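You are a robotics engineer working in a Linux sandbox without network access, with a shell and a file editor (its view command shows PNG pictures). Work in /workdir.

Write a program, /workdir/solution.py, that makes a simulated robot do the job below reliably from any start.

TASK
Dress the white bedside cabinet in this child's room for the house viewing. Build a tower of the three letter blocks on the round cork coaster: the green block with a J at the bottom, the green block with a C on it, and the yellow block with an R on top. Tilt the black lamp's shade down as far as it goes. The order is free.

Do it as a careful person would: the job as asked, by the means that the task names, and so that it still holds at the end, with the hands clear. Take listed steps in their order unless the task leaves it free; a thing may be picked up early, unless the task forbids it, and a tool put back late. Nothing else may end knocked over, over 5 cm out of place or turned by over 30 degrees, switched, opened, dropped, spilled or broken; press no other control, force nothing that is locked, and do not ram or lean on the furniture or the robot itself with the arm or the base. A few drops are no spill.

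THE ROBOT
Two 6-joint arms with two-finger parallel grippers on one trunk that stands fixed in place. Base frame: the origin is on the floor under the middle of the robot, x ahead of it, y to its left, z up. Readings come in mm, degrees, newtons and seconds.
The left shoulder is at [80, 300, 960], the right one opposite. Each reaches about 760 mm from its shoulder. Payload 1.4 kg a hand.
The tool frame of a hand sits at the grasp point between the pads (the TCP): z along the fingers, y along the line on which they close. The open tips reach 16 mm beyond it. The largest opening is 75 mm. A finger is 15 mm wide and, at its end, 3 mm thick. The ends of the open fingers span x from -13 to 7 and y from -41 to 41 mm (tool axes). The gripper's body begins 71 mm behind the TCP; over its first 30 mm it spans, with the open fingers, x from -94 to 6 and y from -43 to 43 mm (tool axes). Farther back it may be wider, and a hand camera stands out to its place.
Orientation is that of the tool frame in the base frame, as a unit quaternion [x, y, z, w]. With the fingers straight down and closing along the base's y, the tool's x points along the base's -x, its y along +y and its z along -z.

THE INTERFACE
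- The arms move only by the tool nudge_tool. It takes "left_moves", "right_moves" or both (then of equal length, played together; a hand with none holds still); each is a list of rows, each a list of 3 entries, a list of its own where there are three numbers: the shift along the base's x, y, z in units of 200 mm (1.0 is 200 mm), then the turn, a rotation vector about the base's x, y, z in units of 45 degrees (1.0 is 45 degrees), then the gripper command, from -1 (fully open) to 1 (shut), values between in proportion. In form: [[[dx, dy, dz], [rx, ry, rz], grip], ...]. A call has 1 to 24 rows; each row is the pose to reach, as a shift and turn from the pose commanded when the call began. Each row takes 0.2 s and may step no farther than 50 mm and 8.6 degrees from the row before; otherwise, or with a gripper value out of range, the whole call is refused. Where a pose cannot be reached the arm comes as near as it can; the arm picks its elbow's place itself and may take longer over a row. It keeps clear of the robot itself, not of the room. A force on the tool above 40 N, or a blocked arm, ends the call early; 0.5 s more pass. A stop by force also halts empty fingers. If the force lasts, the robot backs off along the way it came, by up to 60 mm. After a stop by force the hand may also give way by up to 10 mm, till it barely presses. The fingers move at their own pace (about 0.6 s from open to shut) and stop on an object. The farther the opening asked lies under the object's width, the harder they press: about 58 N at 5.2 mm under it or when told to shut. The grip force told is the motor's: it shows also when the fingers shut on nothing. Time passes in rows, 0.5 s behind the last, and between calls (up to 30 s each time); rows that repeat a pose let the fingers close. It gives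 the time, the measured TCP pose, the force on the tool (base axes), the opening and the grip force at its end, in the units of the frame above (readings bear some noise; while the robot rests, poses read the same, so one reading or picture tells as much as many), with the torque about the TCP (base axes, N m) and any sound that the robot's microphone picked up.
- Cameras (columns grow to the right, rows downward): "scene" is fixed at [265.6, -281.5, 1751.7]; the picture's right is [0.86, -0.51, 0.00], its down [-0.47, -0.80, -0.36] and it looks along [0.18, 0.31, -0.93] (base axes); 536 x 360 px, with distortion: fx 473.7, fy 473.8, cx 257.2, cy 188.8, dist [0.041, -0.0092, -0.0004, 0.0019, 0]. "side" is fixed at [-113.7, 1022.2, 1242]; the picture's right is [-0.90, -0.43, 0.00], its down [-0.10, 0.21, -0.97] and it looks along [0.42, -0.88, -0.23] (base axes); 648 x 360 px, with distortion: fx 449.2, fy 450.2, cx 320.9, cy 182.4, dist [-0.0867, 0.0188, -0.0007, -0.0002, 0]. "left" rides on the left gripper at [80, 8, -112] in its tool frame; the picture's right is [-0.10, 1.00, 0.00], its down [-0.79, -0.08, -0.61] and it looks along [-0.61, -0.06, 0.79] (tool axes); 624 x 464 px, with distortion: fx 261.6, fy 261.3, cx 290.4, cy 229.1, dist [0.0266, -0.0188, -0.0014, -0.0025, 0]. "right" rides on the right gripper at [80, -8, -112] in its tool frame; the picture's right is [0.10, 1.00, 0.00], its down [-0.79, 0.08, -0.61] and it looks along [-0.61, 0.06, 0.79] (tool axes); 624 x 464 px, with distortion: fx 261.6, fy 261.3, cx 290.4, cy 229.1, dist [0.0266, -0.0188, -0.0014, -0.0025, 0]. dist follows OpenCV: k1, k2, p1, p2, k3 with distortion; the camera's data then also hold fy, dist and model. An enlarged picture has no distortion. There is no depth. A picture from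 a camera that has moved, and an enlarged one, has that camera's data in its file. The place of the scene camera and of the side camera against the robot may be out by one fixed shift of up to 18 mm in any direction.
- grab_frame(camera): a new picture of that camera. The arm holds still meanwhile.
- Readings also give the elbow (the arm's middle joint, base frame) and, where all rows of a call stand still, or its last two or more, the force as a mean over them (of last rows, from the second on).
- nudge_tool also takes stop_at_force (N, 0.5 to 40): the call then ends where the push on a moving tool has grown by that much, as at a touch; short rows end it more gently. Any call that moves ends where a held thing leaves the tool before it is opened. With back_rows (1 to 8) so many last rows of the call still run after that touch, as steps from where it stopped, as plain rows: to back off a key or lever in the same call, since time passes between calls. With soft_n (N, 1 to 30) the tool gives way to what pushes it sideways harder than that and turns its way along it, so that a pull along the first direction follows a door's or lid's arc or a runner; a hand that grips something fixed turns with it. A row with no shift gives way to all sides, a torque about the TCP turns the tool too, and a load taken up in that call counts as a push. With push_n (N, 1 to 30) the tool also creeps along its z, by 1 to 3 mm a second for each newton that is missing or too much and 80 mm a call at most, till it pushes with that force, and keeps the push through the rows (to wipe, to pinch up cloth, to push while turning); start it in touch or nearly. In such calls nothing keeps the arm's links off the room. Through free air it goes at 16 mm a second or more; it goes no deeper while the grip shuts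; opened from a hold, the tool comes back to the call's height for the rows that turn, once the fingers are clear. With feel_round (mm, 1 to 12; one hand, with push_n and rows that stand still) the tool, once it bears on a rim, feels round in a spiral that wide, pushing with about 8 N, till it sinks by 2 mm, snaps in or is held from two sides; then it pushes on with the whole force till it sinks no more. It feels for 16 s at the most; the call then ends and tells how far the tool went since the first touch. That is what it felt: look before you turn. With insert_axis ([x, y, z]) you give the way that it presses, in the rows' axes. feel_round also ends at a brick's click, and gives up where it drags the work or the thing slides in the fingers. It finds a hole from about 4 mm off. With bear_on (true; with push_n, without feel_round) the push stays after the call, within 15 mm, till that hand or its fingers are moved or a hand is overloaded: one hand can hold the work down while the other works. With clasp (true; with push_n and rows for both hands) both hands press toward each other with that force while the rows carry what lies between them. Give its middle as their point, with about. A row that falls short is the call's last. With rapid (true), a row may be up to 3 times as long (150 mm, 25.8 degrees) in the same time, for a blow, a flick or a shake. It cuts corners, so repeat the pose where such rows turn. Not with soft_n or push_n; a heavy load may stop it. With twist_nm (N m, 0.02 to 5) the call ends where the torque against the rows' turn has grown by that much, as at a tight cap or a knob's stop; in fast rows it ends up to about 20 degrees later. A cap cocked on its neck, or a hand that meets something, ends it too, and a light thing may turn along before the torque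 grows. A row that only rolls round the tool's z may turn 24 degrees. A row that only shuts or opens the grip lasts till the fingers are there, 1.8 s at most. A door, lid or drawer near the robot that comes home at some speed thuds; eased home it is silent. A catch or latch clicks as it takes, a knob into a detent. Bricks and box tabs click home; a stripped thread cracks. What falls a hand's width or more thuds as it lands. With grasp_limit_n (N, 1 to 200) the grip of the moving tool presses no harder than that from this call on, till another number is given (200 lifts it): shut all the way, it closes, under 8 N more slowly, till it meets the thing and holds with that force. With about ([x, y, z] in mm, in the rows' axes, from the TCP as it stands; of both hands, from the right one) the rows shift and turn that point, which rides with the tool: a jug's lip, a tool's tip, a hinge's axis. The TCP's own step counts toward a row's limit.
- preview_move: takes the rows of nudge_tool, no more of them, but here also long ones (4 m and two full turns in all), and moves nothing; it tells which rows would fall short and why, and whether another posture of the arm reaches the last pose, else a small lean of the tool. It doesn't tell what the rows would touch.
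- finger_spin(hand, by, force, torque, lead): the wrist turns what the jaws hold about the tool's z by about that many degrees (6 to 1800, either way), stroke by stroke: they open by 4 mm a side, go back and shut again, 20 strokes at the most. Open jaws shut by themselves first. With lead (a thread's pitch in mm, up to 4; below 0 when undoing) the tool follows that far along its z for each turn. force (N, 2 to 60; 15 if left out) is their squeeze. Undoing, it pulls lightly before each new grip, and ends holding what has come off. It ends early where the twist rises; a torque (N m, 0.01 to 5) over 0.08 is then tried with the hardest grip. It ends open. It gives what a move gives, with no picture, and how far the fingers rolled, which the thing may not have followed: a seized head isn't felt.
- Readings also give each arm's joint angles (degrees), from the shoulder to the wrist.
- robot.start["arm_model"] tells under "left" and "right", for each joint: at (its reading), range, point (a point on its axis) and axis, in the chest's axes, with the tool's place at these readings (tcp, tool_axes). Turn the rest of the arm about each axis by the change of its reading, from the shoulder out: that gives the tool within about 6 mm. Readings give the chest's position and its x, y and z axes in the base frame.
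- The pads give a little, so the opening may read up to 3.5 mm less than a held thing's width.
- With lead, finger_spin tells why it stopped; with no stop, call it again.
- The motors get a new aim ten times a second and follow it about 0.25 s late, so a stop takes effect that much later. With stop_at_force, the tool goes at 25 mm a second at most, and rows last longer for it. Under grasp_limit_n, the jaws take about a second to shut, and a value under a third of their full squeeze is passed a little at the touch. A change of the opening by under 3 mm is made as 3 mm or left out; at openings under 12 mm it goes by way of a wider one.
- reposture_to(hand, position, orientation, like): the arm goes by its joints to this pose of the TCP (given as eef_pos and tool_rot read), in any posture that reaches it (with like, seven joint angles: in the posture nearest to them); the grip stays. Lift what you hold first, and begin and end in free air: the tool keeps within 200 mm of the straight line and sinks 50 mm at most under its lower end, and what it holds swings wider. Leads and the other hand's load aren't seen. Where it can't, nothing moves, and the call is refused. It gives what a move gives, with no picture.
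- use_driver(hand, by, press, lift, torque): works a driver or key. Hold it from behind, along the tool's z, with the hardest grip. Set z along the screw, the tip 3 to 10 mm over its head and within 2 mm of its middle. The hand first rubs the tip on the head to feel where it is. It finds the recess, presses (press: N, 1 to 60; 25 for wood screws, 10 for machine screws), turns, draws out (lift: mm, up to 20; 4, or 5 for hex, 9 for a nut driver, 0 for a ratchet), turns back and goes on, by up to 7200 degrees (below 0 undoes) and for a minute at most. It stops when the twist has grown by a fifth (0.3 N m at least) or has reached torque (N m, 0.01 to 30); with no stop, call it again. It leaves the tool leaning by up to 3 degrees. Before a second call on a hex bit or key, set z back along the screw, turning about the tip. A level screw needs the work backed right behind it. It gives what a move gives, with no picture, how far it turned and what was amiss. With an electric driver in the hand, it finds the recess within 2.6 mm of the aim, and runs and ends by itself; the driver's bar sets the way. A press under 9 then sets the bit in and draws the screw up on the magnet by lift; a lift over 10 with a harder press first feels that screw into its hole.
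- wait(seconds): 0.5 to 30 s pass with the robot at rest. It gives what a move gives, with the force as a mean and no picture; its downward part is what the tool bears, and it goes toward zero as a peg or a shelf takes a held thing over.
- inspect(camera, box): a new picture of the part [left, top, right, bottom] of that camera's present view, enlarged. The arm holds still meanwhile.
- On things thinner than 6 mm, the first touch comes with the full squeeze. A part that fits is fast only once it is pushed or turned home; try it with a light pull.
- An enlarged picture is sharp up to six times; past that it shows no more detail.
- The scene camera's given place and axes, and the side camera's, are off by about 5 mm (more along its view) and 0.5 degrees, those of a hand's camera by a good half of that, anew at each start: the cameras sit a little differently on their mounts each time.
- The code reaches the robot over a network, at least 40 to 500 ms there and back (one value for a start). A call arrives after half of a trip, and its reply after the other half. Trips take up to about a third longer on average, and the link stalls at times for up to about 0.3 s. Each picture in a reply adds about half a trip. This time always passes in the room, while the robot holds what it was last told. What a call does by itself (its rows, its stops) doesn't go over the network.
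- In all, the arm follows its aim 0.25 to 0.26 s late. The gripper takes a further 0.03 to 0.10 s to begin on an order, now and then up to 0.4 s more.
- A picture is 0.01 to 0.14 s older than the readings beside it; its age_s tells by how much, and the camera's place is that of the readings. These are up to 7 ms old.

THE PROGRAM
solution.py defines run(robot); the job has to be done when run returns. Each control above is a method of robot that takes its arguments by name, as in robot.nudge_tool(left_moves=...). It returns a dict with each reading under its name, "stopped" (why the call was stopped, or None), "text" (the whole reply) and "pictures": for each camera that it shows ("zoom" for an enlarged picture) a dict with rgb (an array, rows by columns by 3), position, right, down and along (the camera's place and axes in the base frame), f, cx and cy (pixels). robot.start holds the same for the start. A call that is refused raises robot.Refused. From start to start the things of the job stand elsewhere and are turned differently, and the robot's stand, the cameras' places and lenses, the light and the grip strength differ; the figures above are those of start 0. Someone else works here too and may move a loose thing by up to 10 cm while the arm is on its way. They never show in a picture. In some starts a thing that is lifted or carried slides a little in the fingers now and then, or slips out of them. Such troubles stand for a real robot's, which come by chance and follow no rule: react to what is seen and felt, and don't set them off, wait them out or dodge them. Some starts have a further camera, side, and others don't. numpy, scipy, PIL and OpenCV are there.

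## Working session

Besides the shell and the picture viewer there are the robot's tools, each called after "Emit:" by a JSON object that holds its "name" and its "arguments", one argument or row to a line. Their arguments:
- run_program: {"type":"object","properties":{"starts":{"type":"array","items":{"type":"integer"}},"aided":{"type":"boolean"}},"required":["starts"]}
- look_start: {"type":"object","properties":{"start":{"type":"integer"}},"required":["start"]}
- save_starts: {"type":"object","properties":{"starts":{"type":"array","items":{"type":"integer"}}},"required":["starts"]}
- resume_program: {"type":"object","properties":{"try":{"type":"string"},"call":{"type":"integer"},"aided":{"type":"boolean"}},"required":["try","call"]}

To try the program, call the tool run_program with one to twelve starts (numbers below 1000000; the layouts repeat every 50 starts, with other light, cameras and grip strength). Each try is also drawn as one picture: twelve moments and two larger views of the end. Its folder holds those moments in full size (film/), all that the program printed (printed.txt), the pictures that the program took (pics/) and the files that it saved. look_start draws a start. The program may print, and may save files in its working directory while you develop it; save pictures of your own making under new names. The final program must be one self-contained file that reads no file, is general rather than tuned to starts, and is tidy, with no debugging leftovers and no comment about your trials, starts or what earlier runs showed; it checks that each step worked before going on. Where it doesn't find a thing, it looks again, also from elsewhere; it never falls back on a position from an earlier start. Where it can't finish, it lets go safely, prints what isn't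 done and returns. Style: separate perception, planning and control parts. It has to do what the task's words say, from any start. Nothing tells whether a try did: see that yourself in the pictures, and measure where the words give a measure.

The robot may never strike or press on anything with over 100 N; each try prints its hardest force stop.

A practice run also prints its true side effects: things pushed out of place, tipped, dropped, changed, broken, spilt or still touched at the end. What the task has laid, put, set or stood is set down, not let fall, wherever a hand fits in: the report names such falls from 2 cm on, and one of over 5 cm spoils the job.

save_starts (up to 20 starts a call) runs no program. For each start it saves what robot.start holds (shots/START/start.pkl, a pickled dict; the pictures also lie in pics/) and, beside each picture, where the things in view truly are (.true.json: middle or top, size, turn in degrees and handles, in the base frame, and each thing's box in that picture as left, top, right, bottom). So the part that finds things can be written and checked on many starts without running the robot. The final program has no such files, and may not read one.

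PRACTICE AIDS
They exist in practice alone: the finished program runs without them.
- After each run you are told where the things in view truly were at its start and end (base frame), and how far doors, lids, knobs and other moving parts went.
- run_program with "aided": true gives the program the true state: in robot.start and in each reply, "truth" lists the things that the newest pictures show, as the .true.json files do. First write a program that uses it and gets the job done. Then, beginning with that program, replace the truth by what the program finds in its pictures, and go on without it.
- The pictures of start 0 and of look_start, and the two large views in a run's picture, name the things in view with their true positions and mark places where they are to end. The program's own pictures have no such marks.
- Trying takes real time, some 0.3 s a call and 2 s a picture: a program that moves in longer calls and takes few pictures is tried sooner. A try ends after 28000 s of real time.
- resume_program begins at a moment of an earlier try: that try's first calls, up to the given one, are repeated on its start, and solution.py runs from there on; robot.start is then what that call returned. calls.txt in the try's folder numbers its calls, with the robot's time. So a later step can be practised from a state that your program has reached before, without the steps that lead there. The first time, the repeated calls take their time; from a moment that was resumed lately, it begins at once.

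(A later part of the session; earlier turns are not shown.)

```bash
cd /workdir && sed -n 1130,1766p solution.py
```

```text
def backed(poses, distance):
    """Poses drawn back along the fingers."""
    moved = np.array(poses)
    moved[..., :3] -= distance * tool_axes(poses)[..., 2]
    return moved


def ease(arm, world, poses, opening):
    """A score for each pose as one at which to take or leave a block."""
    room = np.min([slack(arm, world, p, opening)
                   for p in (poses, shifted(poses, LIFT * UP), backed(poses, BACK_OFF))], axis=0)
    askew = np.abs(poses[:, 3] - azimuth_of(poses[:, :3] - arm.pillar))
    stretched = (55 - arm.spare_reach(poses)).clip(min=0)
    score = (room.clip(max=10) + 5 * room.clip(max=0) - 0.1 * stretched
             - 0.04 * np.abs(poses[:, 4] - 25) - 0.02 * askew)
    return np.where(room > -5, score, HOPELESS)


def pose_grid(centre, azimuths):
    """The poses for a block at a place: a row for each grip, a column for each azimuth."""
    azimuth, tilt = np.meshgrid(wrap(azimuths + 30) - 30, GRIPS[:, 0])
    rise, short = GRIPS.T[1:3, :, None, None]
    return np.dstack([centre + rise * UP - short * heading(azimuth), azimuth, tilt])


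def grasp_options(arm, world, letter):
    """For each grip the best grasp: its score, its pose and the opening to come with.
    Where the hand cannot stand square to a block, the closing fingers turn the block."""
    cube, best = world.blocks[letter], [(HOPELESS, None, 0.0)] * len(GRIPS)
    for skew in () if world.covered(letter) else (0.0, 8.0, 16.0, 24.0, 34.0, 45.0):
        opening = WORK_OPENING + skew / 3
        azimuths = cube.yaw + np.add.outer((-skew, skew), AZIMUTHS[::18]).ravel()
        poses = pose_grid(cube.centre, azimuths)
        scores = ease(arm, world.without(letter), poses.reshape(-1, 5), opening) - 0.9 * skew
        for row, score in enumerate(scores.reshape(poses.shape[:2]) - GRIPS[:, 3:]):
            if score.max() > best[row][0]:
                best[row] = (score.max(), poses[row, score.argmax()], opening)
    return best


def around_place(world, letter, place):
    """The world without a block and the blocks under a place; None if the place is taken."""
    around = world.without(letter, *world.under(place))
    return None if any(c.distance(place) < 0.8 * BLOCK for c in around.blocks.values()) else around


def transfer_options(arm, world, letter, place, yaw, grasps):
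    """For each of the azimuths, counted from a yaw: the score of leaving the block at the
    place, and the grasp for that."""
    around = around_place(world, letter, place)
    if around is None:
        return np.full(len(AZIMUTHS), HOPELESS), [grasps[0]] * len(AZIMUTHS)
    poses = pose_grid(place, yaw + AZIMUTHS)
    scores = ease(arm, around, poses.reshape(-1, 5), WORK_OPENING).reshape(poses.shape[:2])
    scores = scores + np.array([score for score, _, _ in grasps])[:, None]
    return scores.max(0).clip(min=HOPELESS), [grasps[row] for row in scores.argmax(0)]


def misalignment_cost(angle):
    return 0.2 * np.abs(wrap(angle, 90.0))


def plan_tower(arm, world):
    """The next transfer to the tower (None if it cannot be made) and a score for all that remain.
    The lowest block is turned so that the others can be set square on it."""
    built = world.built()
    yaw = world.blocks[TOWER[built - 1]].yaw if built else 0.0
    costs = misalignment_cost(AZIMUTHS - (np.zeros(1) if built else AZIMUTHS[:18])[:, None])
    options = []
    for letter in TOWER[built:]:
        seat, grasps = world.seat(letter), grasp_options(arm, world, letter)
        options.append(transfer_options(arm, world, letter, seat, yaw, grasps))
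        world = world.with_block(letter, Cube.upright(seat, yaw))
    totals = sum((scores - costs).max(1) for scores, _ in options)
    scores, grasps = options[0]
    best = (scores - costs[totals.argmax()]).argmax()
    if scores[best] < HOPELESS / 2:
        return None, totals.max()
    return Transfer(TOWER[built], *grasps[best][1:], yaw + AZIMUTHS[best]), totals.max()


def free_places(world, letter, near):
    """Places on the bare top with room for a block, the nearest first."""
    places = map_points(world.top + BLOCK / 2)[::8, ::8].reshape(-1, 3)
    places = places[world.depth_on_top(places) > BLOCK / 2 + 8]
    gaps = [np.linalg.norm(places - world.coaster, axis=1) - COASTER_RADIUS + 10,
            world.lamp.stand_distance(places) - 20]
    gaps += [cube.distance(places) - 12 for cube in world.without(letter).blocks.values()]
    places = places[np.min(gaps, axis=0) > 40]
    return places[np.argsort(np.linalg.norm(places - near, axis=1))]


def next_transfer(arm, world):
    """The next block to the tower, or else the setting aside that helps most; None if none does."""
    transfer, outlook = plan_tower(arm, world)
    if transfer is not None:
        return transfer
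    best = -np.inf
    for letter in TOWER[world.built():]:
        grasps = grasp_options(arm, world, letter)
        places = free_places(world, letter, world.blocks[letter].centre)
        for place in places[::len(places) // 10 + 1]:
            scores, chosen = transfer_options(arm, world, letter, place, 0.0, grasps)
            if scores.max() > HOPELESS / 2:
                yaw = AZIMUTHS[scores.argmax()]
                _, prospect = plan_tower(arm, world.with_block(letter, Cube.upright(place, yaw)))
                if prospect > outlook - HOPELESS / 2 and scores.max() + prospect > best:
                    best = scores.max() + prospect
                    transfer = Transfer(letter, *chosen[scores.argmax()][1:], yaw, place)
    return transfer


def release_pose(held, place, azimuth, lean):
    """The pose that puts a held block at a place, leaning by so much about the fingers' pinch."""
    up = held.axes[:, 2]
    pose = np.append(place, (azimuth, np.degrees(np.arctan2(-up[0], -up[2])) + lean))
    axes = tool_axes(pose)
    sunk = place[2] - BLOCK / 2 - Cube(place, axes @ held.axes).corners()[:, 2].min()
    return shifted(pose, sunk * UP - axes @ held.centre)


def choose_release(arm, world, letter, held, place, yaw, most_lean):
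    """The azimuth and the lean at which to leave a held block, as it lies in the fingers now."""
    around = around_place(world, letter, place)
    if around is None:
        return None
    ahead = held.placed_at(np.zeros(3), tool_axes(release_pose(held, place, 0.0, 0.0))).yaw
    aims = np.array([(wrap(yaw - ahead + azimuth + 30) - 30, lean) for azimuth in AZIMUTHS
                     for lean in np.arange(-most_lean, most_lean + 1, 4.0)])
    poses = np.array([release_pose(held, place, *aim) for aim in aims])
    scores = ease(arm, around, poses, WORK_OPENING)
    scores -= misalignment_cost(aims[:, 0] + ahead - yaw) + 2.0 * np.abs(aims[:, 1])
    return aims[scores.argmax()] if scores.max() > HOPELESS / 2 else None


# ---- Tilting the shade: the shut fingers press on its back and follow it round the hinge.

STAND_OFF = 30.0  # how far from the shade the fingers wait


def pressing_pose(lamp, aim):
    """The pose at which the shut fingers, aimed by azimuth and tilt, touch the shade's back.
    The lower the shade, the nearer to its mouth they touch, so that their drag helps."""
    along = np.interp(lamp.elevation, (-60.0, 5.0), (97.0, 82.0))
    axes, fingers = tool_axes(np.append(np.zeros(3), aim)), hand_balls(0.0)[-42:]
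    tcp = lamp.on_shade((along, 0.0, np.interp(along, *Lamp.PROFILE.T) + 20)) - axes @ (5, 0, 14)
    for _ in range(4):
        gap = (lamp.shade_distance(tcp + fingers[:, :3] @ axes.T) - fingers[:, 3]).min()
        tcp = tcp - gap * lamp.shade_axes()[2]
    return np.append(tcp, aim)


def waiting_pose(lamp, aim):
    return shifted(pressing_pose(lamp, aim), STAND_OFF * lamp.shade_axes()[2])


def pressing_arc(lamp, aim, first, last):
    """The pressing poses from one elevation, which is left out, down to another."""
    elevations = np.linspace(first, last, int((first - last) / 2) + 2)[1:]
    return np.array([pressing_pose(replace(lamp, elevation=e), aim) for e in elevations])


def touched_elevation(lamp, aim, pose):
    """The elevation, near the present one, at which the shade would touch the fingers at a pose."""
    for _ in range(6):
        gap = (pose - pressing_pose(lamp, aim))[:3] @ lamp.shade_axes()[2]
        lamp = replace(lamp, elevation=lamp.elevation + np.degrees(gap / Lamp.PROFILE[-1, 0]))
    return lamp.elevation


def pressing_aim(arm, world):
    """The hand's azimuth and tilt that suit the whole way down, or None."""
    lamp, best, found = world.lamp, -np.inf, None
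    stages = [replace(lamp, elevation=e) for e in np.linspace(lamp.elevation, Lamp.LOWEST - 4, 6)]
    for askew in np.arange(-60.0, 61.0, 10.0):
        for tilt in (60.0, 68.0, 76.0, 84.0, 90.0):
            aim = (wrap(lamp.azimuth + 180 + askew), tilt)
            poses = np.array([pressing_pose(stage, aim) for stage in stages])
            room = min(slack(arm, world, poses, 0.0, with_shade=False).min(),
                       slack(arm, world, waiting_pose(lamp, aim), 0.0)[0])
            score = min(room, 13.0) - 0.3 * abs(askew) - 0.3 * abs(tilt - 68)
            if room >= 0 and score > best:
                best, found = score, aim
    return found


# ======================================================================================
# Control
# ======================================================================================

class Trouble(Exception):
    """A step did not go as planned; the things have to be looked over again."""


class Hand:
    """Moves one hand to true poses, through its calibrated arm."""

    ROW_SHIFT, ROW_TURN, MOST_ROWS = 200.0, 45.0, 22

    def __init__(self, robot, side):
        self.robot, self.side, self.arm = robot, side, Arm(robot.start, side)
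        self.take_in(robot.start)
        self.asked_opening = FULL_OPENING
        camera, (tcp, axes) = View(robot.start["pictures"][side]), self.reading
        self.mount = (camera.position - tcp) @ axes, axes.T @ camera.axes

    def take_in(self, reply):
        self.reading = (np.array(reply[f"{self.side}_eef_pos"], float),
                        Rotation.from_quat(reply[f"{self.side}_tool_rot"]).as_matrix())
        self.opening = float(reply[f"{self.side}_opening"])

    @property
    def place(self):
        return self.arm.true_place(*self.reading)

    @property
    def pose(self):
        tcp, axes = self.place
        pan = azimuth_of(tcp - self.arm.pillar)
        azimuth = pan + wrap(azimuth_of(axes[:, 1]) - 90 - pan)
        return np.append(tcp, (azimuth, np.degrees(np.arctan2(-axes[2, 0], -axes[2, 2]))))

    def put_camera(self, view):
        """Moves a view of this hand's camera to where the camera truly is."""
        tcp, axes = self.place
        view.position, view.axes = tcp + axes @ self.mount[0], axes @ self.mount[1]
        return view

    def take_in_picture(self, view):
        """Takes the hand's reading from a fresh picture of its camera."""
        axes = view.axes @ self.mount[1].T
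        self.reading = view.position - axes @ self.mount[0], axes
        return self.put_camera(view)

    def send(self, shifts, turns, **options):
        grip = float(1 - 2 * self.asked_opening / FULL_OPENING)
        rows = [[(shift / self.ROW_SHIFT).tolist(), (vector / self.ROW_TURN).tolist(), grip]
                for shift, vector in zip(shifts, turns)]
        reply = self.robot.nudge_tool(**{f"{self.side}_moves": rows}, **options)
        self.take_in(reply)
        return reply["stopped"]

    def follow(self, poses, skews=None, **options):
        """Goes through poses, a row each. Tells why it was stopped, if it was."""
        aims = tool_axes(poses) if skews is None else turn(skews) @ tool_axes(poses)
        tcps, axes = self.arm.read_place(poses[:, :3], aims)
        return self.send(tcps - self.reading[0], turn_vector(axes @ self.reading[1].T), **options)

    def move(self, goal, step=25.0, **options):
        """Goes straight to a pose, easing in and out. Tells why it was stopped, if it was."""
        for _ in range(8):
            start = self.pose
            skew = turn_vector(self.place[1] @ tool_axes(start).T)
            turning = np.abs(goal - start)[3:].sum() + np.linalg.norm(skew)
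            rows = 1.4 * max(np.linalg.norm((goal - start)[:3]) / step, turning / 6.5) + 1
            part = min(1.0, (self.MOST_ROWS - 1) / rows)
            time = np.linspace(0, 1, int(np.ceil(rows * part)) + 1)[1:]
            eased = time - 0.3 * np.sin(2 * np.pi * time) / (2 * np.pi)
            share = part * np.append(eased, 1.0)[:, None]
            stopped = self.follow(start + share * (goal - start), (1 - share) * skew, **options)
            if stopped or part == 1.0:
                return stopped
        return "the arm does not get there"

    def settle(self, goal, within, step=25.0, **options):
        """Goes to a pose, and makes up for what the joints' friction has held back."""
        for _ in range(4):
            stopped = self.move(goal, step, **options)
            if stopped or pose_distance(self.pose, goal) <= within:
                break
        return stopped

    def set_opening(self, opening):
        self.asked_opening = opening
        return self.send(np.zeros((3, 3)), np.zeros((3, 3)))


# ======================================================================================
# The job
# ======================================================================================

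# Poses before the robot from which the hand's camera overlooks the top.
LOOKOUTS = np.array([(360, 320, 930, -35, 50), (400, 330, 950, -60, 45), (350, 220, 900, -10, 45),
                     (330, 120, 880, -25, 50)], float)
MOST_STEPS = 24
TOWER_LEAN, ASIDE_LEAN = 4.0, 24.0  # how far a block may lean as it is let go
SHADE_DOUBT = 7.0  # how far off a measured elevation of the shade may be
TOUCH_FORCE = 22.0  # N; more than the joints' friction shows in free air


@dataclass
class Load:
    """The block in the fingers: its pose in the tool's axes, and where it was taken."""
    letter: str
    held: Cube
    origin: Cube


class Job:
    """Builds the tower, tilts the shade, and looks everything over when a step fails."""

    def __init__(self, robot):
        self.hand, self.idle_hand = Hand(robot, "left"), Hand(robot, "right")
        self.arm, self.eyes = self.hand.arm, Eyes(robot, self.hand)
        self.failures = (Trouble, robot.Refused)
        self.world, self.load = World(), None
        self.shade_pressed = False  # whether the shade has been felt at its stop
        self.dead_ends = 0  # how often no way was found to go on with the tower
        self.gate = 14.0  # a thing seen farther than this from its place has been moved

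    def run(self):
        """Gives what is left undone."""
        self.idle_hand.move(shifted(self.idle_hand.pose, (-70, -100, 40)))  # out of the view
        surveyed = False
        for step in range(MOST_STEPS):
            try:
                self.clear_hand()
                if not surveyed:
                    self.survey()
                    if not self.undone():
                        return []
                if self.world.built() < len(TOWER) and self.dead_ends < 3 and step < MOST_STEPS - 4:
                    self.move_block()
                elif not self.shade_down():
                    self.tilt_shade()
                elif self.undone():
                    break
                surveyed = bool(self.undone())
            except self.failures as trouble:
                print(f"Looking again: {trouble}.")
                surveyed = False
        return self.give_up()

    def shade_down(self):
        return self.shade_pressed and self.world.lamp.elevation < Lamp.LOWEST + 2 * SHADE_DOUBT

    def undone(self):
        tasks = [f"block {letter} is not in the tower" for letter in TOWER[self.world.built():]]
        return tasks + ([] if self.shade_down() else ["the shade is not all the way down"])

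    def give_up(self):
        """Sets down what is held and withdraws the hand. Gives what is left undone."""
        for way_out in (self.clear_hand, self.set_down_below, lambda: self.travel(LOOKOUTS[0])):
            try:
                way_out()
            except self.failures as trouble:
                print(f"While giving up: {trouble}.")
        return self.undone() or ["the last check did not pass"]

    # ---- Moving

    def go(self, goal, within, **options):
        stopped = self.hand.settle(goal, within, **options)
        if stopped:
            raise Trouble(f"the arm was stopped ({stopped})")

    def travel(self, goal):
        held = self.load and self.load.held
        path = plan_path(self.arm, self.world, self.hand.pose, goal, self.hand.opening, held)
        if path is None:
            raise Trouble("there is no clear way for the hand")
        for pose in path:
            self.go(pose, 5.0)

    # ---- Looking the things over

    def survey(self):
        """Finds all things anew, from as many lookouts as it takes, and calibrates the arm."""
        found, registered = World(self.world.top, outline=self.world.outline), False
        for lookout in LOOKOUTS if self.world.lamp else LOOKOUTS[:2]:
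            self.travel(lookout)
            if found.missing():
                self.eyes.search("scene", found, self.world)
            self.world.lamp = found.lamp or self.world.lamp
            if self.register(found) or self.register(self.world):
                registered = True
                if found.missing():
                    self.eyes.search("left", found, self.world)
                if not found.missing() and self.eyes.measure_tower(found, found.built(doubt=12.0)):
                    break
        if found.missing() and "side" in self.eyes.lenses:
            self.eyes.search("side", found, self.world)
        if found.missing() or not registered:
            raise Trouble("not found: " + ", ".join(found.missing() or ["a block to go by"]))
        if found.outline is None:
            found.note_outline()
        self.world = found

    def register(self, world):
        """Calibrates the arm on any block of a world. Tells whether that was possible."""
        letters = [name for name in self.eyes.in_sight(world) if name != "coaster"]
        radii = (18, 75) if self.arm.sightings else (75,)
        return any(self.confirm(world, letter, self.eyes.block("left", world, letter, radius))
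                   for radius in radii for letter in letters)

    def confirm(self, world, name, seen):
        """Calibrates the arm on a thing, if a second thing is then seen in its place."""
        if seen is None or seen.angle_to(world.as_cube(name)) > 15:
            return False
        self.calibrate(world, name, seen)
        if any(self.in_place(world, other, self.eyes.thing(world, other))
               for other in self.eyes.in_sight(world) if other != name):
            return True
        self.arm.forget_sighting()
        return False

    def calibrate(self, world, name, seen):
        known = world.as_cube(name)
        weight = float(name != "coaster" and known.lean < 1)
        self.arm.calibrate(self.hand.reading, seen, known, [1, 1, 1, weight, weight, weight])

    def in_place(self, world, name, seen):
        known = world.as_cube(name)
        return (seen is not None and np.linalg.norm(seen.centre - known.centre) < self.gate
                and seen.angle_to(known) < self.gate / 2)

    def take_sighting(self, name, seen):
        """Calibrates the arm on a thing that is where it was; else it has been moved."""
        if self.in_place(self.world, name, seen):
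            self.calibrate(self.world, name, seen)
        elif not self.confirm(self.world, name, seen):
            self.gate += 3.0 * (seen is not None)
            raise Trouble(f"{name} is not where it was")

    # ---- Blocks

    def move_block(self):
        transfer = next_transfer(self.arm, self.world)
        if transfer is None:
            self.dead_ends += 1
            raise Trouble("the next block cannot be reached")
        if not self.reach_round(transfer):
            return
        self.lift(transfer.letter)
        if transfer.place is None:
            self.stack(transfer.yaw)
        else:
            self.set_aside(transfer.place, transfer.yaw)

    def reach_round(self, transfer):
        """Brings the fingers round a block in stages, looking at it each time.
        Gives False if the looks show the grasp to be so tight that it is better planned anew."""
        letter, grasp = transfer.letter, transfer.grasp

        def room():
            return slack(self.arm, self.world.without(letter), grasp, transfer.opening)[0]

        least_room = min(room() - 4.0, 0.0)
        self.hand.set_opening(transfer.opening)
        self.travel(backed(grasp, BACK_OFF))
        for look in range(8):
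            seen = self.eyes.block("left", self.world, letter, 22 if look else 32)
            self.take_sighting(letter, seen)
            miss = (grasp - self.hand.pose)[:3] @ tool_axes(grasp)
            aside, ahead = np.hypot(miss[0], miss[1]), miss[2]
            if aside < 3.0 and abs(ahead) < 3.0:
                return True
            if room() < least_room:
                self.go(backed(grasp, BACK_OFF), 6.0, step=12.0)
                return False
            distance = ahead if aside > 6 and ahead > 20 else 28.0 if ahead > 38 else 0.0
            self.hand.settle(backed(grasp, distance), 2.0, step=12.0, stop_at_force=TOUCH_FORCE)
        raise Trouble(f"the fingers do not get round {letter}")

    def lift(self, letter):
        """Shuts the fingers on the block between them and lifts it."""
        known = self.world.blocks[letter]
        self.hand.set_opening(0.0)
        squared = known.turned(UP * wrap(self.hand.pose[3] - known.yaw, 90.0))
        self.load = Load(letter, squared.relative_to(*self.hand.place), known)
        self.world = self.world.without(letter)
        self.check_grip()
        self.go(shifted(self.hand.pose, LIFT * UP), 5.0, step=12.0)
        self.look_at_load()

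    def check_grip(self):
        if not BLOCK - 6 < self.hand.opening < 1.5 * BLOCK:
            raise Trouble(f"{self.load.letter} is not in the fingers")

    def look_at_load(self, below=None):
        """Measures how the block lies in the fingers, and the thing under it."""
        self.check_grip()
        held, support = self.eyes.load(self.world, self.load.letter, self.load.held, below)
        if held is None:
            raise Trouble(f"{self.load.letter} is not seen in the fingers")
        self.load.held = held
        if below is not None:
            self.take_sighting(below, support)

    def release_aim(self, place, yaw, most_lean):
        letter, held = self.load.letter, self.load.held
        return choose_release(self.arm, self.world, letter, held, place, yaw, most_lean)

    def carry_over(self, place, yaw, most_lean):
        """Brings the held block over a place. Gives the azimuth and the lean to leave it at."""
        aim = self.release_aim(place, yaw, most_lean)
        if aim is None:
            raise Trouble(f"{self.load.letter} cannot be set down as it is held")
        self.travel(shifted(release_pose(self.load.held, place, *aim), LIFT * UP))
        return aim

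    def stack(self, yaw):
        """Lowers the held block onto its seat in stages, looking at both each time."""
        letter = self.load.letter
        seat, below = self.world.seat(letter), (("coaster",) + TOWER)[TOWER.index(letter)]
        aim, planned, last_gap = None, self.load.held, np.inf
        for look in range(14):
            if aim is None or self.load.held.angle_to(planned) > 4:
                aim, planned = self.carry_over(seat, yaw, TOWER_LEAN), self.load.held
            else:
                goal = release_pose(self.load.held, seat, *aim)
                aside, gap = level_distance(goal, self.hand.pose), (self.hand.pose - goal)[2]
                lined_up = aside < 2.2 + 0.17 * look
                if lined_up and (gap < 0.8 or last_gap - 0.3 < gap < 3.0):
                    break
                last_gap = gap
                if gap < 13 and (lined_up or (gap > 2.5 and aside < 6)):
                    stopped = self.hand.move(shifted(goal, -1.5 * UP), step=4.0)
                else:
                    stopped = self.hand.settle(shifted(goal, 7.0 * UP), 1.2, step=8.0)
                if stopped:
                    raise Trouble(f"the arm was stopped ({stopped})")
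            self.look_at_load(below)
        else:
            raise Trouble(f"{letter} does not come to rest on its seat")
        self.let_go(seat)
        if not self.eyes.measure_tower(self.world, TOWER.index(letter) + 1):
            raise Trouble(f"{letter} is not seen in the tower")

    def set_aside(self, place, yaw):
        """Sets the held block down on the bare top."""
        self.set_down(place, self.carry_over(place, yaw, ASIDE_LEAN))

    def set_down_below(self):
        """The last resort: sets a block that is still held down on what is right below it."""
        if self.load is not None:
            x, y, _ = self.load.held.placed_at(*self.hand.place).centre
            self.set_down(np.array([x, y, self.world.top + BLOCK / 2]), (self.hand.pose[3], 0.0))

    def set_down(self, place, aim):
        """Lowers the held block to a place, or until something bears it, and lets go."""
        goal = shifted(release_pose(self.load.held, place, *aim), -3.0 * UP)
        self.hand.settle(goal, 4.0, step=6.0, stop_at_force=TOUCH_FORCE)
        self.let_go(place)

    def let_go(self, place):
        """Opens the fingers and draws them back from the block."""
        yaw = self.load.held.placed_at(*self.hand.place).yaw
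        self.world = self.world.with_block(self.load.letter, Cube.upright(place, yaw))
        self.load = None
        self.hand.set_opening(WORK_OPENING)
        self.go(backed(self.hand.pose, BACK_OFF), 6.0, step=10.0)

    def clear_hand(self):
        """After a failed step: puts back what the fingers hold, or leaves a dropped block be."""
        if self.load is None:
            return
        self.hand.set_opening(0.0)
        if self.hand.opening < BLOCK - 6:
            self.load = None
            self.go(backed(shifted(self.hand.pose, 10 * UP), 30), 6.0)
            self.hand.set_opening(WORK_OPENING)
            return
        origin = self.load.origin
        for place in [origin.centre, *free_places(self.world, self.load.letter, origin.centre)]:
            if self.release_aim(place, origin.yaw, ASIDE_LEAN) is not None:
                self.set_aside(place, origin.yaw)
                return
        raise Trouble("there is no place for the held block")

    # ---- The shade

    def look_at_shade(self, elevation):
        """Measures the shade's elevation; while it is not seen, the expected one stands in."""
        expected = replace(self.world.lamp, elevation=elevation)
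        self.world.lamp = self.eyes.lamp("scene", expected, shade_only=True) or expected
        return self.world.lamp.elevation

    def tilt_shade(self):
        """Presses the shade down to its stop with the shut fingers, and sees that it stays."""
        aim = pressing_aim(self.arm, self.world)
        if aim is None:
            raise Trouble("the shade cannot be reached")
        self.hand.set_opening(0.0)
        self.travel(waiting_pose(self.world.lamp, aim))
        lamp = self.eyes.lamp("scene", self.world.lamp)
        if lamp is None or level_distance(lamp.hinge, self.world.lamp.hinge) > 10:
            raise Trouble("the lamp is not where it was")
        self.world.lamp = lamp
        try:
            lowest = self.press_shade(lamp, aim)
        finally:
            away = STAND_OFF * self.world.lamp.shade_axes()[2]
            self.hand.settle(shifted(self.hand.pose, away), 6.0)
        lamp = self.eyes.lamp("scene", self.world.lamp)
        if lamp is None or lamp.elevation > min(lowest + 4, Lamp.LOWEST + SHADE_DOUBT):
            raise Trouble("the shade is not at its stop")
        self.shade_pressed = True

    def press_shade(self, lamp, aim):
        """Follows the shade down, the last part in small steps, until it stands still and holds
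        the hand back. Gives its elevation then. Friction alone can halt it just short of its
        stop, so one firmer stroke follows, too short to shove the lamp away."""
        reached = self.press(lamp, aim, lamp.elevation + 12, min(lamp.elevation, -20.0))
        seen, resisted, missed = self.look_at_shade(reached), 0.0, 0.0
        while seen > Lamp.LOWEST - SHADE_DOUBT and resisted < np.clip(seen - Lamp.LOWEST, 3.5, 7.0):
            last, start = seen, reached
            step = np.clip(last - Lamp.LOWEST - SHADE_DOUBT, 2.0, 20.0)
            reached = self.press(lamp, aim, start, start - step)
            seen = self.look_at_shade(max(last + reached - start, Lamp.LOWEST))
            if seen < last - 0.6:
                resisted = missed = 0.0
            elif reached > start - step / 2:
                resisted += step
            else:
                missed += step
            if missed > 18:
                raise Trouble("the fingers have lost the shade")
        self.press(lamp, aim, reached, reached - np.clip(seen - Lamp.LOWEST + 4, 3.0, 8.0))
        return seen

    def press(self, lamp, aim, first, last):
        """Moves the fingers round the hinge between two elevations. Gives the one they reach."""
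        poses = pressing_arc(lamp, aim, first, last)
        for part in np.array_split(poses, len(poses) // Hand.MOST_ROWS + 1):
            stopped = self.hand.follow(part)
            if stopped:
                raise Trouble(f"the arm was stopped ({stopped})")
        return touched_elevation(replace(lamp, elevation=last), aim, self.hand.pose)


def run(robot):
    undone = Job(robot).run()
    if undone:
        print("Not done: " + "; ".join(undone) + ".")
    else:
        print("The tower stands and the shade is down.")
```

```bash
cd /workdir && cp solution.py final_run024.py
```

```text
(no output)
```

Emit:
{"name": "run_program", "arguments": {
  "starts": [160001,170303,180404,190506,200609,210711,220814,230915,241017,251118,261220,271322],
  "aided": false
}}

```text
start 160001: the program ran to its end; ended at 180 s after 148 calls; force stops 0; side effects: none; picture: runs/025_start160001/film.png
truly, at the start (base frame, mm): letter block middle [405.0, 112.0, 737.0], turned 0.0 degrees; coaster top [583.0, 24.0, 726.0], turned -16.0 degrees; letter block middle [627.0, 145.0, 737.0], turned -17.0 degrees; letter block middle [394.0, -88.0, 737.0], turned -46.0 degrees; lamp shade middle [547.0, -100.0, 1045.0], turned to 33.0 degrees (shut -30.0, open 35.0); desk lamp middle [560.0, -195.0, 871.0], turned -82.0 degrees; lamp switch middle [559.0, -191.0, 1037.0], turned to 90.0 degrees (shut 0.0, open 90.0); coaster middle [583.0, 24.0, 723.0], turned -16.0 degrees
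truly, at the end (base frame, mm): letter block middle [586.0, 23.0, 743.0], turned -40.0 degrees; coaster top [583.0, 24.0, 726.0], turned -16.0 degrees; letter block middle [586.0, 22.0, 777.0], turned -40.0 degrees; letter block middle [587.0, 23.0, 811.0], turned -39.0 degrees; lamp shade middle [548.0, -103.0, 984.0], turned to -30.0 degrees (shut -30.0, open 35.0); desk lamp middle [561.0, -195.0, 871.0], turned -82.0 degrees; lamp switch middle [555.0, -152.0, 1063.0], turned to 90.0 degrees (shut 0.0, open 90.0); coaster middle [583.0, 24.0, 723.0], turned -16.0 degrees
truly, parts that move: lamp shade turns from -30 (shut) to 35 (open) degrees: 33 at the start, -30 to 33 on the way, -30 at the end; lamp switch turns from 0 (shut) to 90 (open) degrees: 90 at the start, 90 to 90 on the way, 90 at the end; cabinet left door turns from 0 (shut) to 105 (open) degrees: 0 at the start, 0 to 0 on the way, 0 at the end; tide pools book cover turns from 0 (shut) to 180 (open) degrees: -0 at the start, -0 to -0 on the way, -0 at the end; cabinet right door turns from 0 (shut) to 105 (open) degrees: 0 at the start, 0 to 0 on the way, 0 at the end
The tower stands and the shade is down.

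start 170303: the program ran to its end; ended at 186 s after 137 calls; force stops 0; side effects: none; picture: runs/025_start170303/film.png
truly, at the start (base frame, mm): letter block middle [382.0, 171.0, 737.0], turned 107.0 degrees; coaster top [488.0, -22.0, 726.0], turned -75.0 degrees; letter block middle [599.0, 212.0, 737.0], turned 157.0 degrees; letter block middle [364.0, -48.0, 737.0], turned 7.0 degrees; lamp shade middle [497.0, -100.0, 1045.0], turned to 33.0 degrees (shut -30.0, open 35.0); desk lamp middle [510.0, -195.0, 871.0], turned -82.0 degrees; lamp switch middle [509.0, -191.0, 1037.0], turned to 90.0 degrees (shut 0.0, open 90.0); coaster middle [488.0, -22.0, 723.0], turned -75.0 degrees
truly, at the end (base frame, mm): letter block middle [486.0, -20.0, 743.0], turned 35.0 degrees; coaster top [488.0, -22.0, 726.0], turned -75.0 degrees; letter block middle [485.0, -21.0, 777.0], turned 125.0 degrees; letter block middle [484.0, -18.0, 811.0], turned 35.0 degrees; lamp shade middle [498.0, -102.0, 984.0], turned to -30.0 degrees (shut -30.0, open 35.0); desk lamp middle [511.0, -195.0, 871.0], turned -82.0 degrees; lamp switch middle [505.0, -151.0, 1063.0], turned to 90.0 degrees (shut 0.0, open 90.0); coaster middle [488.0, -22.0, 723.0], turned -75.0 degrees
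truly, parts that move: lamp shade turns from -30 (shut) to 35 (open) degrees: 33 at the start, -30 to 33 on the way, -30 at the end; lamp switch turns from 0 (shut) to 90 (open) degrees: 90 at the start, 90 to 90 on the way, 90 at the end; cabinet left door turns from 0 (shut) to 105 (open) degrees: 0 at the start, 0 to 0 on the way, 0 at the end; tide pools book cover turns from 0 (shut) to 180 (open) degrees: -0 at the start, -0 to -0 on the way, -0 at the end; cabinet right door turns from 0 (shut) to 105 (open) degrees: 0 at the start, 0 to 0 on the way, 0 at the end
The tower stands and the shade is down.

start 180404: the program ran to its end; ended at 190 s after 145 calls; force stops 0; side effects: none; picture: runs/025_start180404/film.png
truly, at the start (base frame, mm): letter block middle [512.0, 197.0, 737.0], turned -49.0 degrees; coaster top [525.0, 72.0, 726.0], turned 169.0 degrees; letter block middle [580.0, 198.0, 737.0], turned -90.0 degrees; letter block middle [469.0, -129.0, 737.0], turned 82.0 degrees; lamp shade middle [597.0, -100.0, 1045.0], turned to 33.0 degrees (shut -30.0, open 35.0); desk lamp middle [610.0, -195.0, 871.0], turned -82.0 degrees; lamp switch middle [609.0, -191.0, 1037.0], turned to 90.0 degrees (shut 0.0, open 90.0); coaster middle [525.0, 72.0, 723.0], turned 169.0 degrees
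truly, at the end (base frame, mm): letter block middle [527.0, 71.0, 743.0], turned -115.0 degrees; coaster top [525.0, 72.0, 726.0], turned 169.0 degrees; letter block middle [526.0, 69.0, 777.0], turned -115.0 degrees; letter block middle [527.0, 69.0, 811.0], turned 65.0 degrees; lamp shade middle [597.0, -102.0, 984.0], turned to -30.0 degrees (shut -30.0, open 35.0); coaster middle [525.0, 72.0, 723.0], turned 169.0 degrees; desk lamp middle [610.0, -195.0, 871.0], turned -82.0 degrees; lamp switch middle [604.0, -151.0, 1063.0], turned to 90.0 degrees (shut 0.0, open 90.0)
truly, parts that move: lamp shade turns from -30 (shut) to 35 (open) degrees: 33 at the start, -30 to 33 on the way, -30 at the end; lamp switch turns from 0 (shut) to 90 (open) degrees: 90 at the start, 90 to 90 on the way, 90 at the end; cabinet left door turns from 0 (shut) to 105 (open) degrees: 0 at the start, 0 to 0 on the way, 0 at the end; tide pools book cover turns from 0 (shut) to 180 (open) degrees: -0 at the start, -0 to -0 on the way, -0 at the end; cabinet right door turns from 0 (shut) to 105 (open) degrees: 0 at the start, 0 to 0 on the way, 0 at the end
The tower stands and the shade is down.

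start 190506: the program ran to its end; ended at 192 s after 152 calls; force stops 0; side effects: none; picture: runs/025_start190506/film.png
truly, at the start (base frame, mm): letter block middle [437.0, 121.0, 737.0], turned 109.0 degrees; coaster top [590.0, 0.0, 726.0], turned -79.0 degrees; letter block middle [618.0, 214.0, 737.0], turned -77.0 degrees; letter block middle [441.0, -96.0, 737.0], turned 173.0 degrees; lamp shade middle [597.0, -100.0, 1045.0], turned to 33.0 degrees (shut -30.0, open 35.0); desk lamp middle [610.0, -195.0, 871.0], turned -82.0 degrees; lamp switch middle [609.0, -191.0, 1037.0], turned to 90.0 degrees (shut 0.0, open 90.0); coaster middle [590.0, 0.0, 723.0], turned -79.0 degrees
truly, at the end (base frame, mm): letter block middle [590.0, 0.0, 743.0], turned 50.0 degrees; coaster top [590.0, 0.0, 726.0], turned -79.0 degrees; letter block middle [591.0, 0.0, 777.0], turned -130.0 degrees; letter block middle [591.0, 0.0, 811.0], turned 140.0 degrees; lamp shade middle [601.0, -102.0, 984.0], turned to -30.0 degrees (shut -30.0, open 35.0); desk lamp middle [612.0, -195.0, 871.0], turned -83.0 degrees; lamp switch middle [607.0, -152.0, 1063.0], turned to 90.0 degrees (shut 0.0, open 90.0); coaster middle [590.0, 0.0, 723.0], turned -79.0 degrees
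truly, parts that move: lamp shade turns from -30 (shut) to 35 (open) degrees: 33 at the start, -30 to 33 on the way, -30 at the end; lamp switch turns from 0 (shut) to 90 (open) degrees: 90 at the start, 90 to 90 on the way, 90 at the end; cabinet left door turns from 0 (shut) to 105 (open) degrees: 0 at the start, 0 to 0 on the way, 0 at the end; tide pools book cover turns from 0 (shut) to 180 (open) degrees: -0 at the start, -0 to -0 on the way, -0 at the end; cabinet right door turns from 0 (shut) to 105 (open) degrees: 0 at the start, 0 to 0 on the way, 0 at the end
The tower stands and the shade is down.

start 200609: the program ran to its end; ended at 1121 s after 844 calls; force stops 0; side effects: none; picture: runs/025_start200609/film.png
truly, at the start (base frame, mm): letter block middle [451.0, 222.0, 737.0], turned 148.0 degrees; coaster top [586.0, 61.0, 726.0], turned -29.0 degrees; letter block middle [620.0, 189.0, 737.0], turned 28.0 degrees; letter block middle [447.0, 42.0, 737.0], turned 106.0 degrees; lamp shade middle [597.0, -100.0, 1045.0], turned to 33.0 degrees (shut -30.0, open 35.0); desk lamp middle [610.0, -195.0, 871.0], turned -82.0 degrees; lamp switch middle [609.0, -191.0, 1037.0], turned to 90.0 degrees (shut 0.0, open 90.0); coaster middle [586.0, 61.0, 723.0], turned -29.0 degrees
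truly, at the end (base frame, mm): letter block middle [600.0, 25.0, 743.0], turned 157.0 degrees; coaster top [606.0, 45.0, 726.0], turned -29.0 degrees; letter block middle [621.0, 192.0, 737.0], turned 29.0 degrees; letter block middle [447.0, 42.0, 737.0], turned 106.0 degrees; lamp shade middle [598.0, -102.0, 984.0], turned to -30.0 degrees (shut -30.0, open 35.0); desk lamp middle [611.0, -195.0, 871.0], turned -83.0 degrees; lamp switch middle [605.0, -151.0, 1063.0], turned to 90.0 degrees (shut 0.0, open 90.0); coaster middle [606.0, 45.0, 723.0], turned -29.0 degrees
truly, parts that move: lamp shade turns from -30 (shut) to 35 (open) degrees: 33 at the start, -30 to 33 on the way, -30 at the end; lamp switch turns from 0 (shut) to 90 (open) degrees: 90 at the start, 90 to 90 on the way, 90 at the end; cabinet left door turns from 0 (shut) to 105 (open) degrees: 0 at the start, 0 to 0 on the way, 0 at the end; tide pools book cover turns from 0 (shut) to 180 (open) degrees: -0 at the start, -0 to -0 on the way, -0 at the end; cabinet right door turns from 0 (shut) to 105 (open) degrees: 0 at the start, 0 to 0 on the way, 0 at the end
Looking again: not found: lamp.
Looking again: coaster is not where it was.
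Looking again: J is not where it was.
Looking again: coaster is not where it was.
Looking again: coaster is not where it was.
Looking again: coaster is not where it was.
Looking again: coaster is not where it was.
Looking again: coaster is not where it was.
Looking again: J is not where it was.
Looking again: coaster is not where it was.
Looking again: coaster is not where it was.
Looking again: coaster is not where it was.
Looking again: coaster is not where it was.
Looking again: coaster is not where it was.
Looking again: coaster is not where it was.
Looking again: coaster is not where it was.
Looking again: coaster is not where it was.
Looking again: coaster is not where it was.
Looking again: coaster is not where it was.
Looking again: the lamp is not where it was.
Not done: block J is not in the tower; block C is not in the tower; block R is not in the tower.

start 210711: the program ran to its end; ended at 201 s after 152 calls; force stops 0; side effects: none; picture: runs/025_start210711/film.png
truly, at the start (base frame, mm): letter block middle [434.0, 162.0, 737.0], turned -157.0 degrees; coaster top [493.0, -10.0, 726.0], turned -122.0 degrees; letter block middle [546.0, 135.0, 737.0], turned -95.0 degrees; letter block middle [390.0, -47.0, 737.0], turned 179.0 degrees; lamp shade middle [547.0, -150.0, 1045.0], turned to 33.0 degrees (shut -30.0, open 35.0); desk lamp middle [560.0, -245.0, 871.0], turned -82.0 degrees; lamp switch middle [559.0, -241.0, 1037.0], turned to 90.0 degrees (shut 0.0, open 90.0); coaster middle [493.0, -10.0, 723.0], turned -122.0 degrees
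truly, at the end (base frame, mm): letter block middle [494.0, -12.0, 743.0], turned 141.0 degrees; coaster top [493.0, -10.0, 726.0], turned -122.0 degrees; letter block middle [493.0, -12.0, 777.0], turned -129.0 degrees; letter block middle [493.0, -12.0, 811.0], turned -130.0 degrees; lamp shade middle [547.0, -152.0, 984.0], turned to -30.0 degrees (shut -30.0, open 35.0); desk lamp middle [560.0, -245.0, 871.0], turned -82.0 degrees; lamp switch middle [554.0, -201.0, 1063.0], turned to 90.0 degrees (shut 0.0, open 90.0); coaster middle [493.0, -10.0, 723.0], turned -122.0 degrees
truly, parts that move: lamp shade turns from -30 (shut) to 35 (open) degrees: 33 at the start, -30 to 33 on the way, -30 at the end; lamp switch turns from 0 (shut) to 90 (open) degrees: 90 at the start, 90 to 90 on the way, 90 at the end; cabinet left door turns from 0 (shut) to 105 (open) degrees: 0 at the start, 0 to 0 on the way, 0 at the end; cabinet right door turns from 0 (shut) to 105 (open) degrees: 0 at the start, 0 to 0 on the way, 0 at the end
The tower stands and the shade is down.

start 220814: the program ran to its end; ended at 189 s after 150 calls; force stops 0; side effects: none; picture: runs/025_start220814/film.png
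truly, at the start (base frame, mm): letter block middle [490.0, 112.0, 737.0], turned 47.0 degrees; coaster top [559.0, -23.0, 726.0], turned -93.0 degrees; letter block middle [663.0, 71.0, 737.0], turned 46.0 degrees; letter block middle [419.0, -91.0, 737.0], turned 25.0 degrees; lamp shade middle [547.0, -150.0, 1045.0], turned to 33.0 degrees (shut -30.0, open 35.0); desk lamp middle [560.0, -245.0, 871.0], turned -82.0 degrees; lamp switch middle [559.0, -241.0, 1037.0], turned to 90.0 degrees (shut 0.0, open 90.0); coaster middle [559.0, -23.0, 723.0], turned -93.0 degrees
truly, at the end (base frame, mm): letter block middle [560.0, -24.0, 743.0], turned 56.0 degrees; coaster top [559.0, -23.0, 726.0], turned -93.0 degrees; letter block middle [561.0, -26.0, 777.0], turned 55.0 degrees; letter block middle [562.0, -26.0, 811.0], turned 57.0 degrees; lamp shade middle [554.0, -152.0, 984.0], turned to -30.0 degrees (shut -30.0, open 35.0); desk lamp middle [563.0, -245.0, 871.0], turned -85.0 degrees; lamp switch middle [559.0, -201.0, 1063.0], turned to 90.0 degrees (shut 0.0, open 90.0); coaster middle [559.0, -23.0, 723.0], turned -93.0 degrees
truly, parts that move: lamp shade turns from -30 (shut) to 35 (open) degrees: 33 at the start, -30 to 33 on the way, -30 at the end; lamp switch turns from 0 (shut) to 90 (open) degrees: 90 at the start, 90 to 90 on the way, 90 at the end; cabinet left door turns from 0 (shut) to 105 (open) degrees: 0 at the start, 0 to 0 on the way, 0 at the end; tide pools book cover turns from 0 (shut) to 180 (open) degrees: -0 at the start, -0 to -0 on the way, -0 at the end; cabinet right door turns from 0 (shut) to 105 (open) degrees: 0 at the start, 0 to 0 on the way, 0 at the end
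The tower stands and the shade is down.

start 230915: the program ran to its end; ended at 180 s after 149 calls; force stops 0; side effects: none; picture: runs/025_start230915/film.png
truly, at the start (base frame, mm): letter block middle [435.0, 225.0, 737.0], turned 91.0 degrees; coaster top [543.0, 153.0, 726.0], turned -85.0 degrees; letter block middle [663.0, 203.0, 737.0], turned -150.0 degrees; letter block middle [525.0, -47.0, 737.0], turned -11.0 degrees; lamp shade middle [597.0, -100.0, 1045.0], turned to 33.0 degrees (shut -30.0, open 35.0); coaster middle [543.0, 153.0, 723.0], turned -85.0 degrees; desk lamp middle [610.0, -195.0, 871.0], turned -82.0 degrees
truly, at the end (base frame, mm): letter block middle [543.0, 152.0, 743.0], turned 75.0 degrees; coaster top [543.0, 153.0, 726.0], turned -85.0 degrees; letter block middle [544.0, 154.0, 777.0], turned -104.0 degrees; letter block middle [543.0, 155.0, 811.0], turned -13.0 degrees; lamp shade middle [597.0, -102.0, 984.0], turned to -30.0 degrees (shut -30.0, open 35.0); coaster middle [543.0, 153.0, 723.0], turned -85.0 degrees; desk lamp middle [610.0, -195.0, 871.0], turned -82.0 degrees; lamp switch middle [604.0, -151.0, 1063.0], turned to 90.0 degrees (shut 0.0, open 90.0)
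truly, parts that move: lamp shade turns from -30 (shut) to 35 (open) degrees: 33 at the start, -30 to 33 on the way, -30 at the end; lamp switch turns from 0 (shut) to 90 (open) degrees: 90 at the start, 90 to 90 on the way, 90 at the end; cabinet left door turns from 0 (shut) to 105 (open) degrees: 0 at the start, 0 to 0 on the way, 0 at the end; tide pools book cover turns from 0 (shut) to 180 (open) degrees: -0 at the start, -0 to -0 on the way, -0 at the end; cabinet right door turns from 0 (shut) to 105 (open) degrees: 0 at the start, 0 to 0 on the way, 0 at the end
The tower stands and the shade is down.

start 241017: the program ran to its end; ended at 179 s after 150 calls; force stops 0; side effects: none; picture: runs/025_start241017/film.png
truly, at the start (base frame, mm): letter block middle [353.0, 223.0, 737.0], turned 124.0 degrees; coaster top [483.0, 113.0, 726.0], turned 49.0 degrees; letter block middle [568.0, 262.0, 737.0], turned -36.0 degrees; letter block middle [356.0, 89.0, 737.0], turned 66.0 degrees; lamp shade middle [497.0, -50.0, 1045.0], turned to 33.0 degrees (shut -30.0, open 35.0); desk lamp middle [510.0, -145.0, 871.0], turned -82.0 degrees; lamp switch middle [509.0, -141.0, 1037.0], turned to 90.0 degrees (shut 0.0, open 90.0); coaster middle [483.0, 113.0, 723.0], turned 49.0 degrees
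truly, at the end (base frame, mm): letter block middle [482.0, 113.0, 743.0], turned 155.0 degrees; coaster top [483.0, 113.0, 726.0], turned 49.0 degrees; letter block middle [484.0, 112.0, 777.0], turned -25.0 degrees; letter block middle [486.0, 112.0, 811.0], turned 64.0 degrees; lamp shade middle [501.0, -52.0, 984.0], turned to -30.0 degrees (shut -30.0, open 35.0); coaster middle [483.0, 113.0, 723.0], turned 49.0 degrees; desk lamp middle [512.0, -145.0, 871.0], turned -83.0 degrees; lamp switch middle [507.0, -101.0, 1063.0], turned to 90.0 degrees (shut 0.0, open 90.0)
truly, parts that move: lamp shade turns from -30 (shut) to 35 (open) degrees: 33 at the start, -30 to 33 on the way, -30 at the end; lamp switch turns from 0 (shut) to 90 (open) degrees: 90 at the start, 90 to 90 on the way, 90 at the end; cabinet left door turns from 0 (shut) to 105 (open) degrees: 0 at the start, 0 to 0 on the way, 0 at the end; tide pools book cover turns from 0 (shut) to 180 (open) degrees: -0 at the start, -0 to -0 on the way, -0 at the end; cabinet right door turns from 0 (shut) to 105 (open) degrees: 0 at the start, 0 to 0 on the way, 0 at the end
Looking again: C is not where it was.
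The tower stands and the shade is down.

start 251118: the program ran to its end; ended at 172 s after 142 calls; force stops 0; side effects: none; picture: runs/025_start251118/film.png
truly, at the start (base frame, mm): letter block middle [431.0, 243.0, 737.0], turned -62.0 degrees; coaster top [533.0, 87.0, 726.0], turned -3.0 degrees; letter block middle [569.0, 256.0, 737.0], turned 171.0 degrees; letter block middle [428.0, -76.0, 737.0], turned 103.0 degrees; lamp shade middle [547.0, -50.0, 1045.0], turned to 33.0 degrees (shut -30.0, open 35.0); desk lamp middle [560.0, -145.0, 871.0], turned -82.0 degrees; lamp switch middle [559.0, -141.0, 1037.0], turned to 90.0 degrees (shut 0.0, open 90.0); coaster middle [533.0, 87.0, 723.0], turned -3.0 degrees
truly, at the end (base frame, mm): letter block middle [535.0, 84.0, 743.0], turned -135.0 degrees; coaster top [533.0, 87.0, 726.0], turned -3.0 degrees; letter block middle [535.0, 84.0, 777.0], turned 135.0 degrees; letter block middle [535.0, 84.0, 811.0], turned 45.0 degrees; lamp shade middle [554.0, -52.0, 984.0], turned to -30.0 degrees (shut -30.0, open 35.0); coaster middle [533.0, 87.0, 723.0], turned -3.0 degrees; desk lamp middle [563.0, -145.0, 871.0], turned -84.0 degrees; lamp switch middle [559.0, -101.0, 1063.0], turned to 90.0 degrees (shut 0.0, open 90.0)
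truly, parts that move: lamp shade turns from -30 (shut) to 35 (open) degrees: 33 at the start, -30 to 33 on the way, -30 at the end; lamp switch turns from 0 (shut) to 90 (open) degrees: 90 at the start, 90 to 90 on the way, 90 at the end; cabinet left door turns from 0 (shut) to 105 (open) degrees: 0 at the start, 0 to 0 on the way, 0 at the end; tide pools book cover turns from 0 (shut) to 180 (open) degrees: -0 at the start, -0 to -0 on the way, -0 at the end; cabinet right door turns from 0 (shut) to 105 (open) degrees: 0 at the start, 0 to 0 on the way, 0 at the end
The tower stands and the shade is down.

start 261220: the program ran to its end; ended at 185 s after 149 calls; force stops 0; side effects: none; picture: runs/025_start261220/film.png
truly, at the start (base frame, mm): letter block middle [545.0, 192.0, 737.0], turned -37.0 degrees; coaster top [599.0, -3.0, 726.0], turned 137.0 degrees; letter block middle [621.0, 156.0, 737.0], turned 91.0 degrees; letter block middle [449.0, -69.0, 737.0], turned -25.0 degrees; lamp shade middle [597.0, -100.0, 1045.0], turned to 33.0 degrees (shut -30.0, open 35.0); desk lamp middle [610.0, -195.0, 871.0], turned -82.0 degrees; lamp switch middle [609.0, -191.0, 1037.0], turned to 90.0 degrees (shut 0.0, open 90.0); coaster middle [599.0, -3.0, 723.0], turned 137.0 degrees
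truly, at the end (base frame, mm): letter block middle [601.0, -6.0, 743.0], turned -44.0 degrees; coaster top [599.0, -3.0, 726.0], turned 137.0 degrees; letter block middle [602.0, -6.0, 777.0], turned 45.0 degrees; letter block middle [603.0, -5.0, 811.0], turned -43.0 degrees; lamp shade middle [597.0, -102.0, 984.0], turned to -30.0 degrees (shut -30.0, open 35.0); desk lamp middle [610.0, -195.0, 871.0], turned -82.0 degrees; lamp switch middle [604.0, -151.0, 1063.0], turned to 90.0 degrees (shut 0.0, open 90.0); coaster middle [599.0, -3.0, 723.0], turned 137.0 degrees
truly, parts that move: lamp shade turns from -30 (shut) to 35 (open) degrees: 33 at the start, -30 to 33 on the way, -30 at the end; lamp switch turns from 0 (shut) to 90 (open) degrees: 90 at the start, 90 to 90 on the way, 90 at the end; cabinet left door turns from 0 (shut) to 105 (open) degrees: 0 at the start, 0 to 0 on the way, 0 at the end; tide pools book cover turns from 0 (shut) to 180 (open) degrees: -0 at the start, -0 to -0 on the way, -0 at the end; cabinet right door turns from 0 (shut) to 105 (open) degrees: 0 at the start, 0 to 0 on the way, 0 at the end
The tower stands and the shade is down.

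start 271322: the program ran to its end; ended at 188 s after 147 calls; force stops 0; side effects: none; picture: runs/025_start271322/film.png
truly, at the start (base frame, mm): letter block middle [397.0, 76.0, 737.0], turned -170.0 degrees; coaster top [500.0, 10.0, 726.0], turned -90.0 degrees; letter block middle [519.0, 165.0, 737.0], turned 88.0 degrees; letter block middle [413.0, -5.0, 737.0], turned 90.0 degrees; lamp shade middle [547.0, -150.0, 1045.0], turned to 33.0 degrees (shut -30.0, open 35.0); desk lamp middle [560.0, -245.0, 871.0], turned -82.0 degrees; lamp switch middle [559.0, -241.0, 1037.0], turned to 90.0 degrees (shut 0.0, open 90.0); coaster middle [500.0, 10.0, 723.0], turned -90.0 degrees
truly, at the end (base frame, mm): letter block middle [498.0, 10.0, 743.0], turned 144.0 degrees; coaster top [500.0, 10.0, 726.0], turned -90.0 degrees; letter block middle [500.0, 8.0, 777.0], turned 54.0 degrees; letter block middle [501.0, 7.0, 811.0], turned 54.0 degrees; lamp shade middle [551.0, -152.0, 984.0], turned to -30.0 degrees (shut -30.0, open 35.0); desk lamp middle [562.0, -245.0, 871.0], turned -83.0 degrees; lamp switch middle [557.0, -201.0, 1063.0], turned to 90.0 degrees (shut 0.0, open 90.0); coaster middle [500.0, 10.0, 723.0], turned -90.0 degrees
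truly, parts that move: lamp shade turns from -30 (shut) to 35 (open) degrees: 33 at the start, -30 to 33 on the way, -30 at the end; lamp switch turns from 0 (shut) to 90 (open) degrees: 90 at the start, 90 to 90 on the way, 90 at the end; cabinet left door turns from 0 (shut) to 105 (open) degrees: 0 at the start, 0 to 0 on the way, 0 at the end; tide pools book cover turns from 0 (shut) to 180 (open) degrees: -0 at the start, -0 to -0 on the way, -0 at the end; cabinet right door turns from 0 (shut) to 105 (open) degrees: 0 at the start, 0 to 0 on the way, 0 at the end
The tower stands and the shade is down.
```

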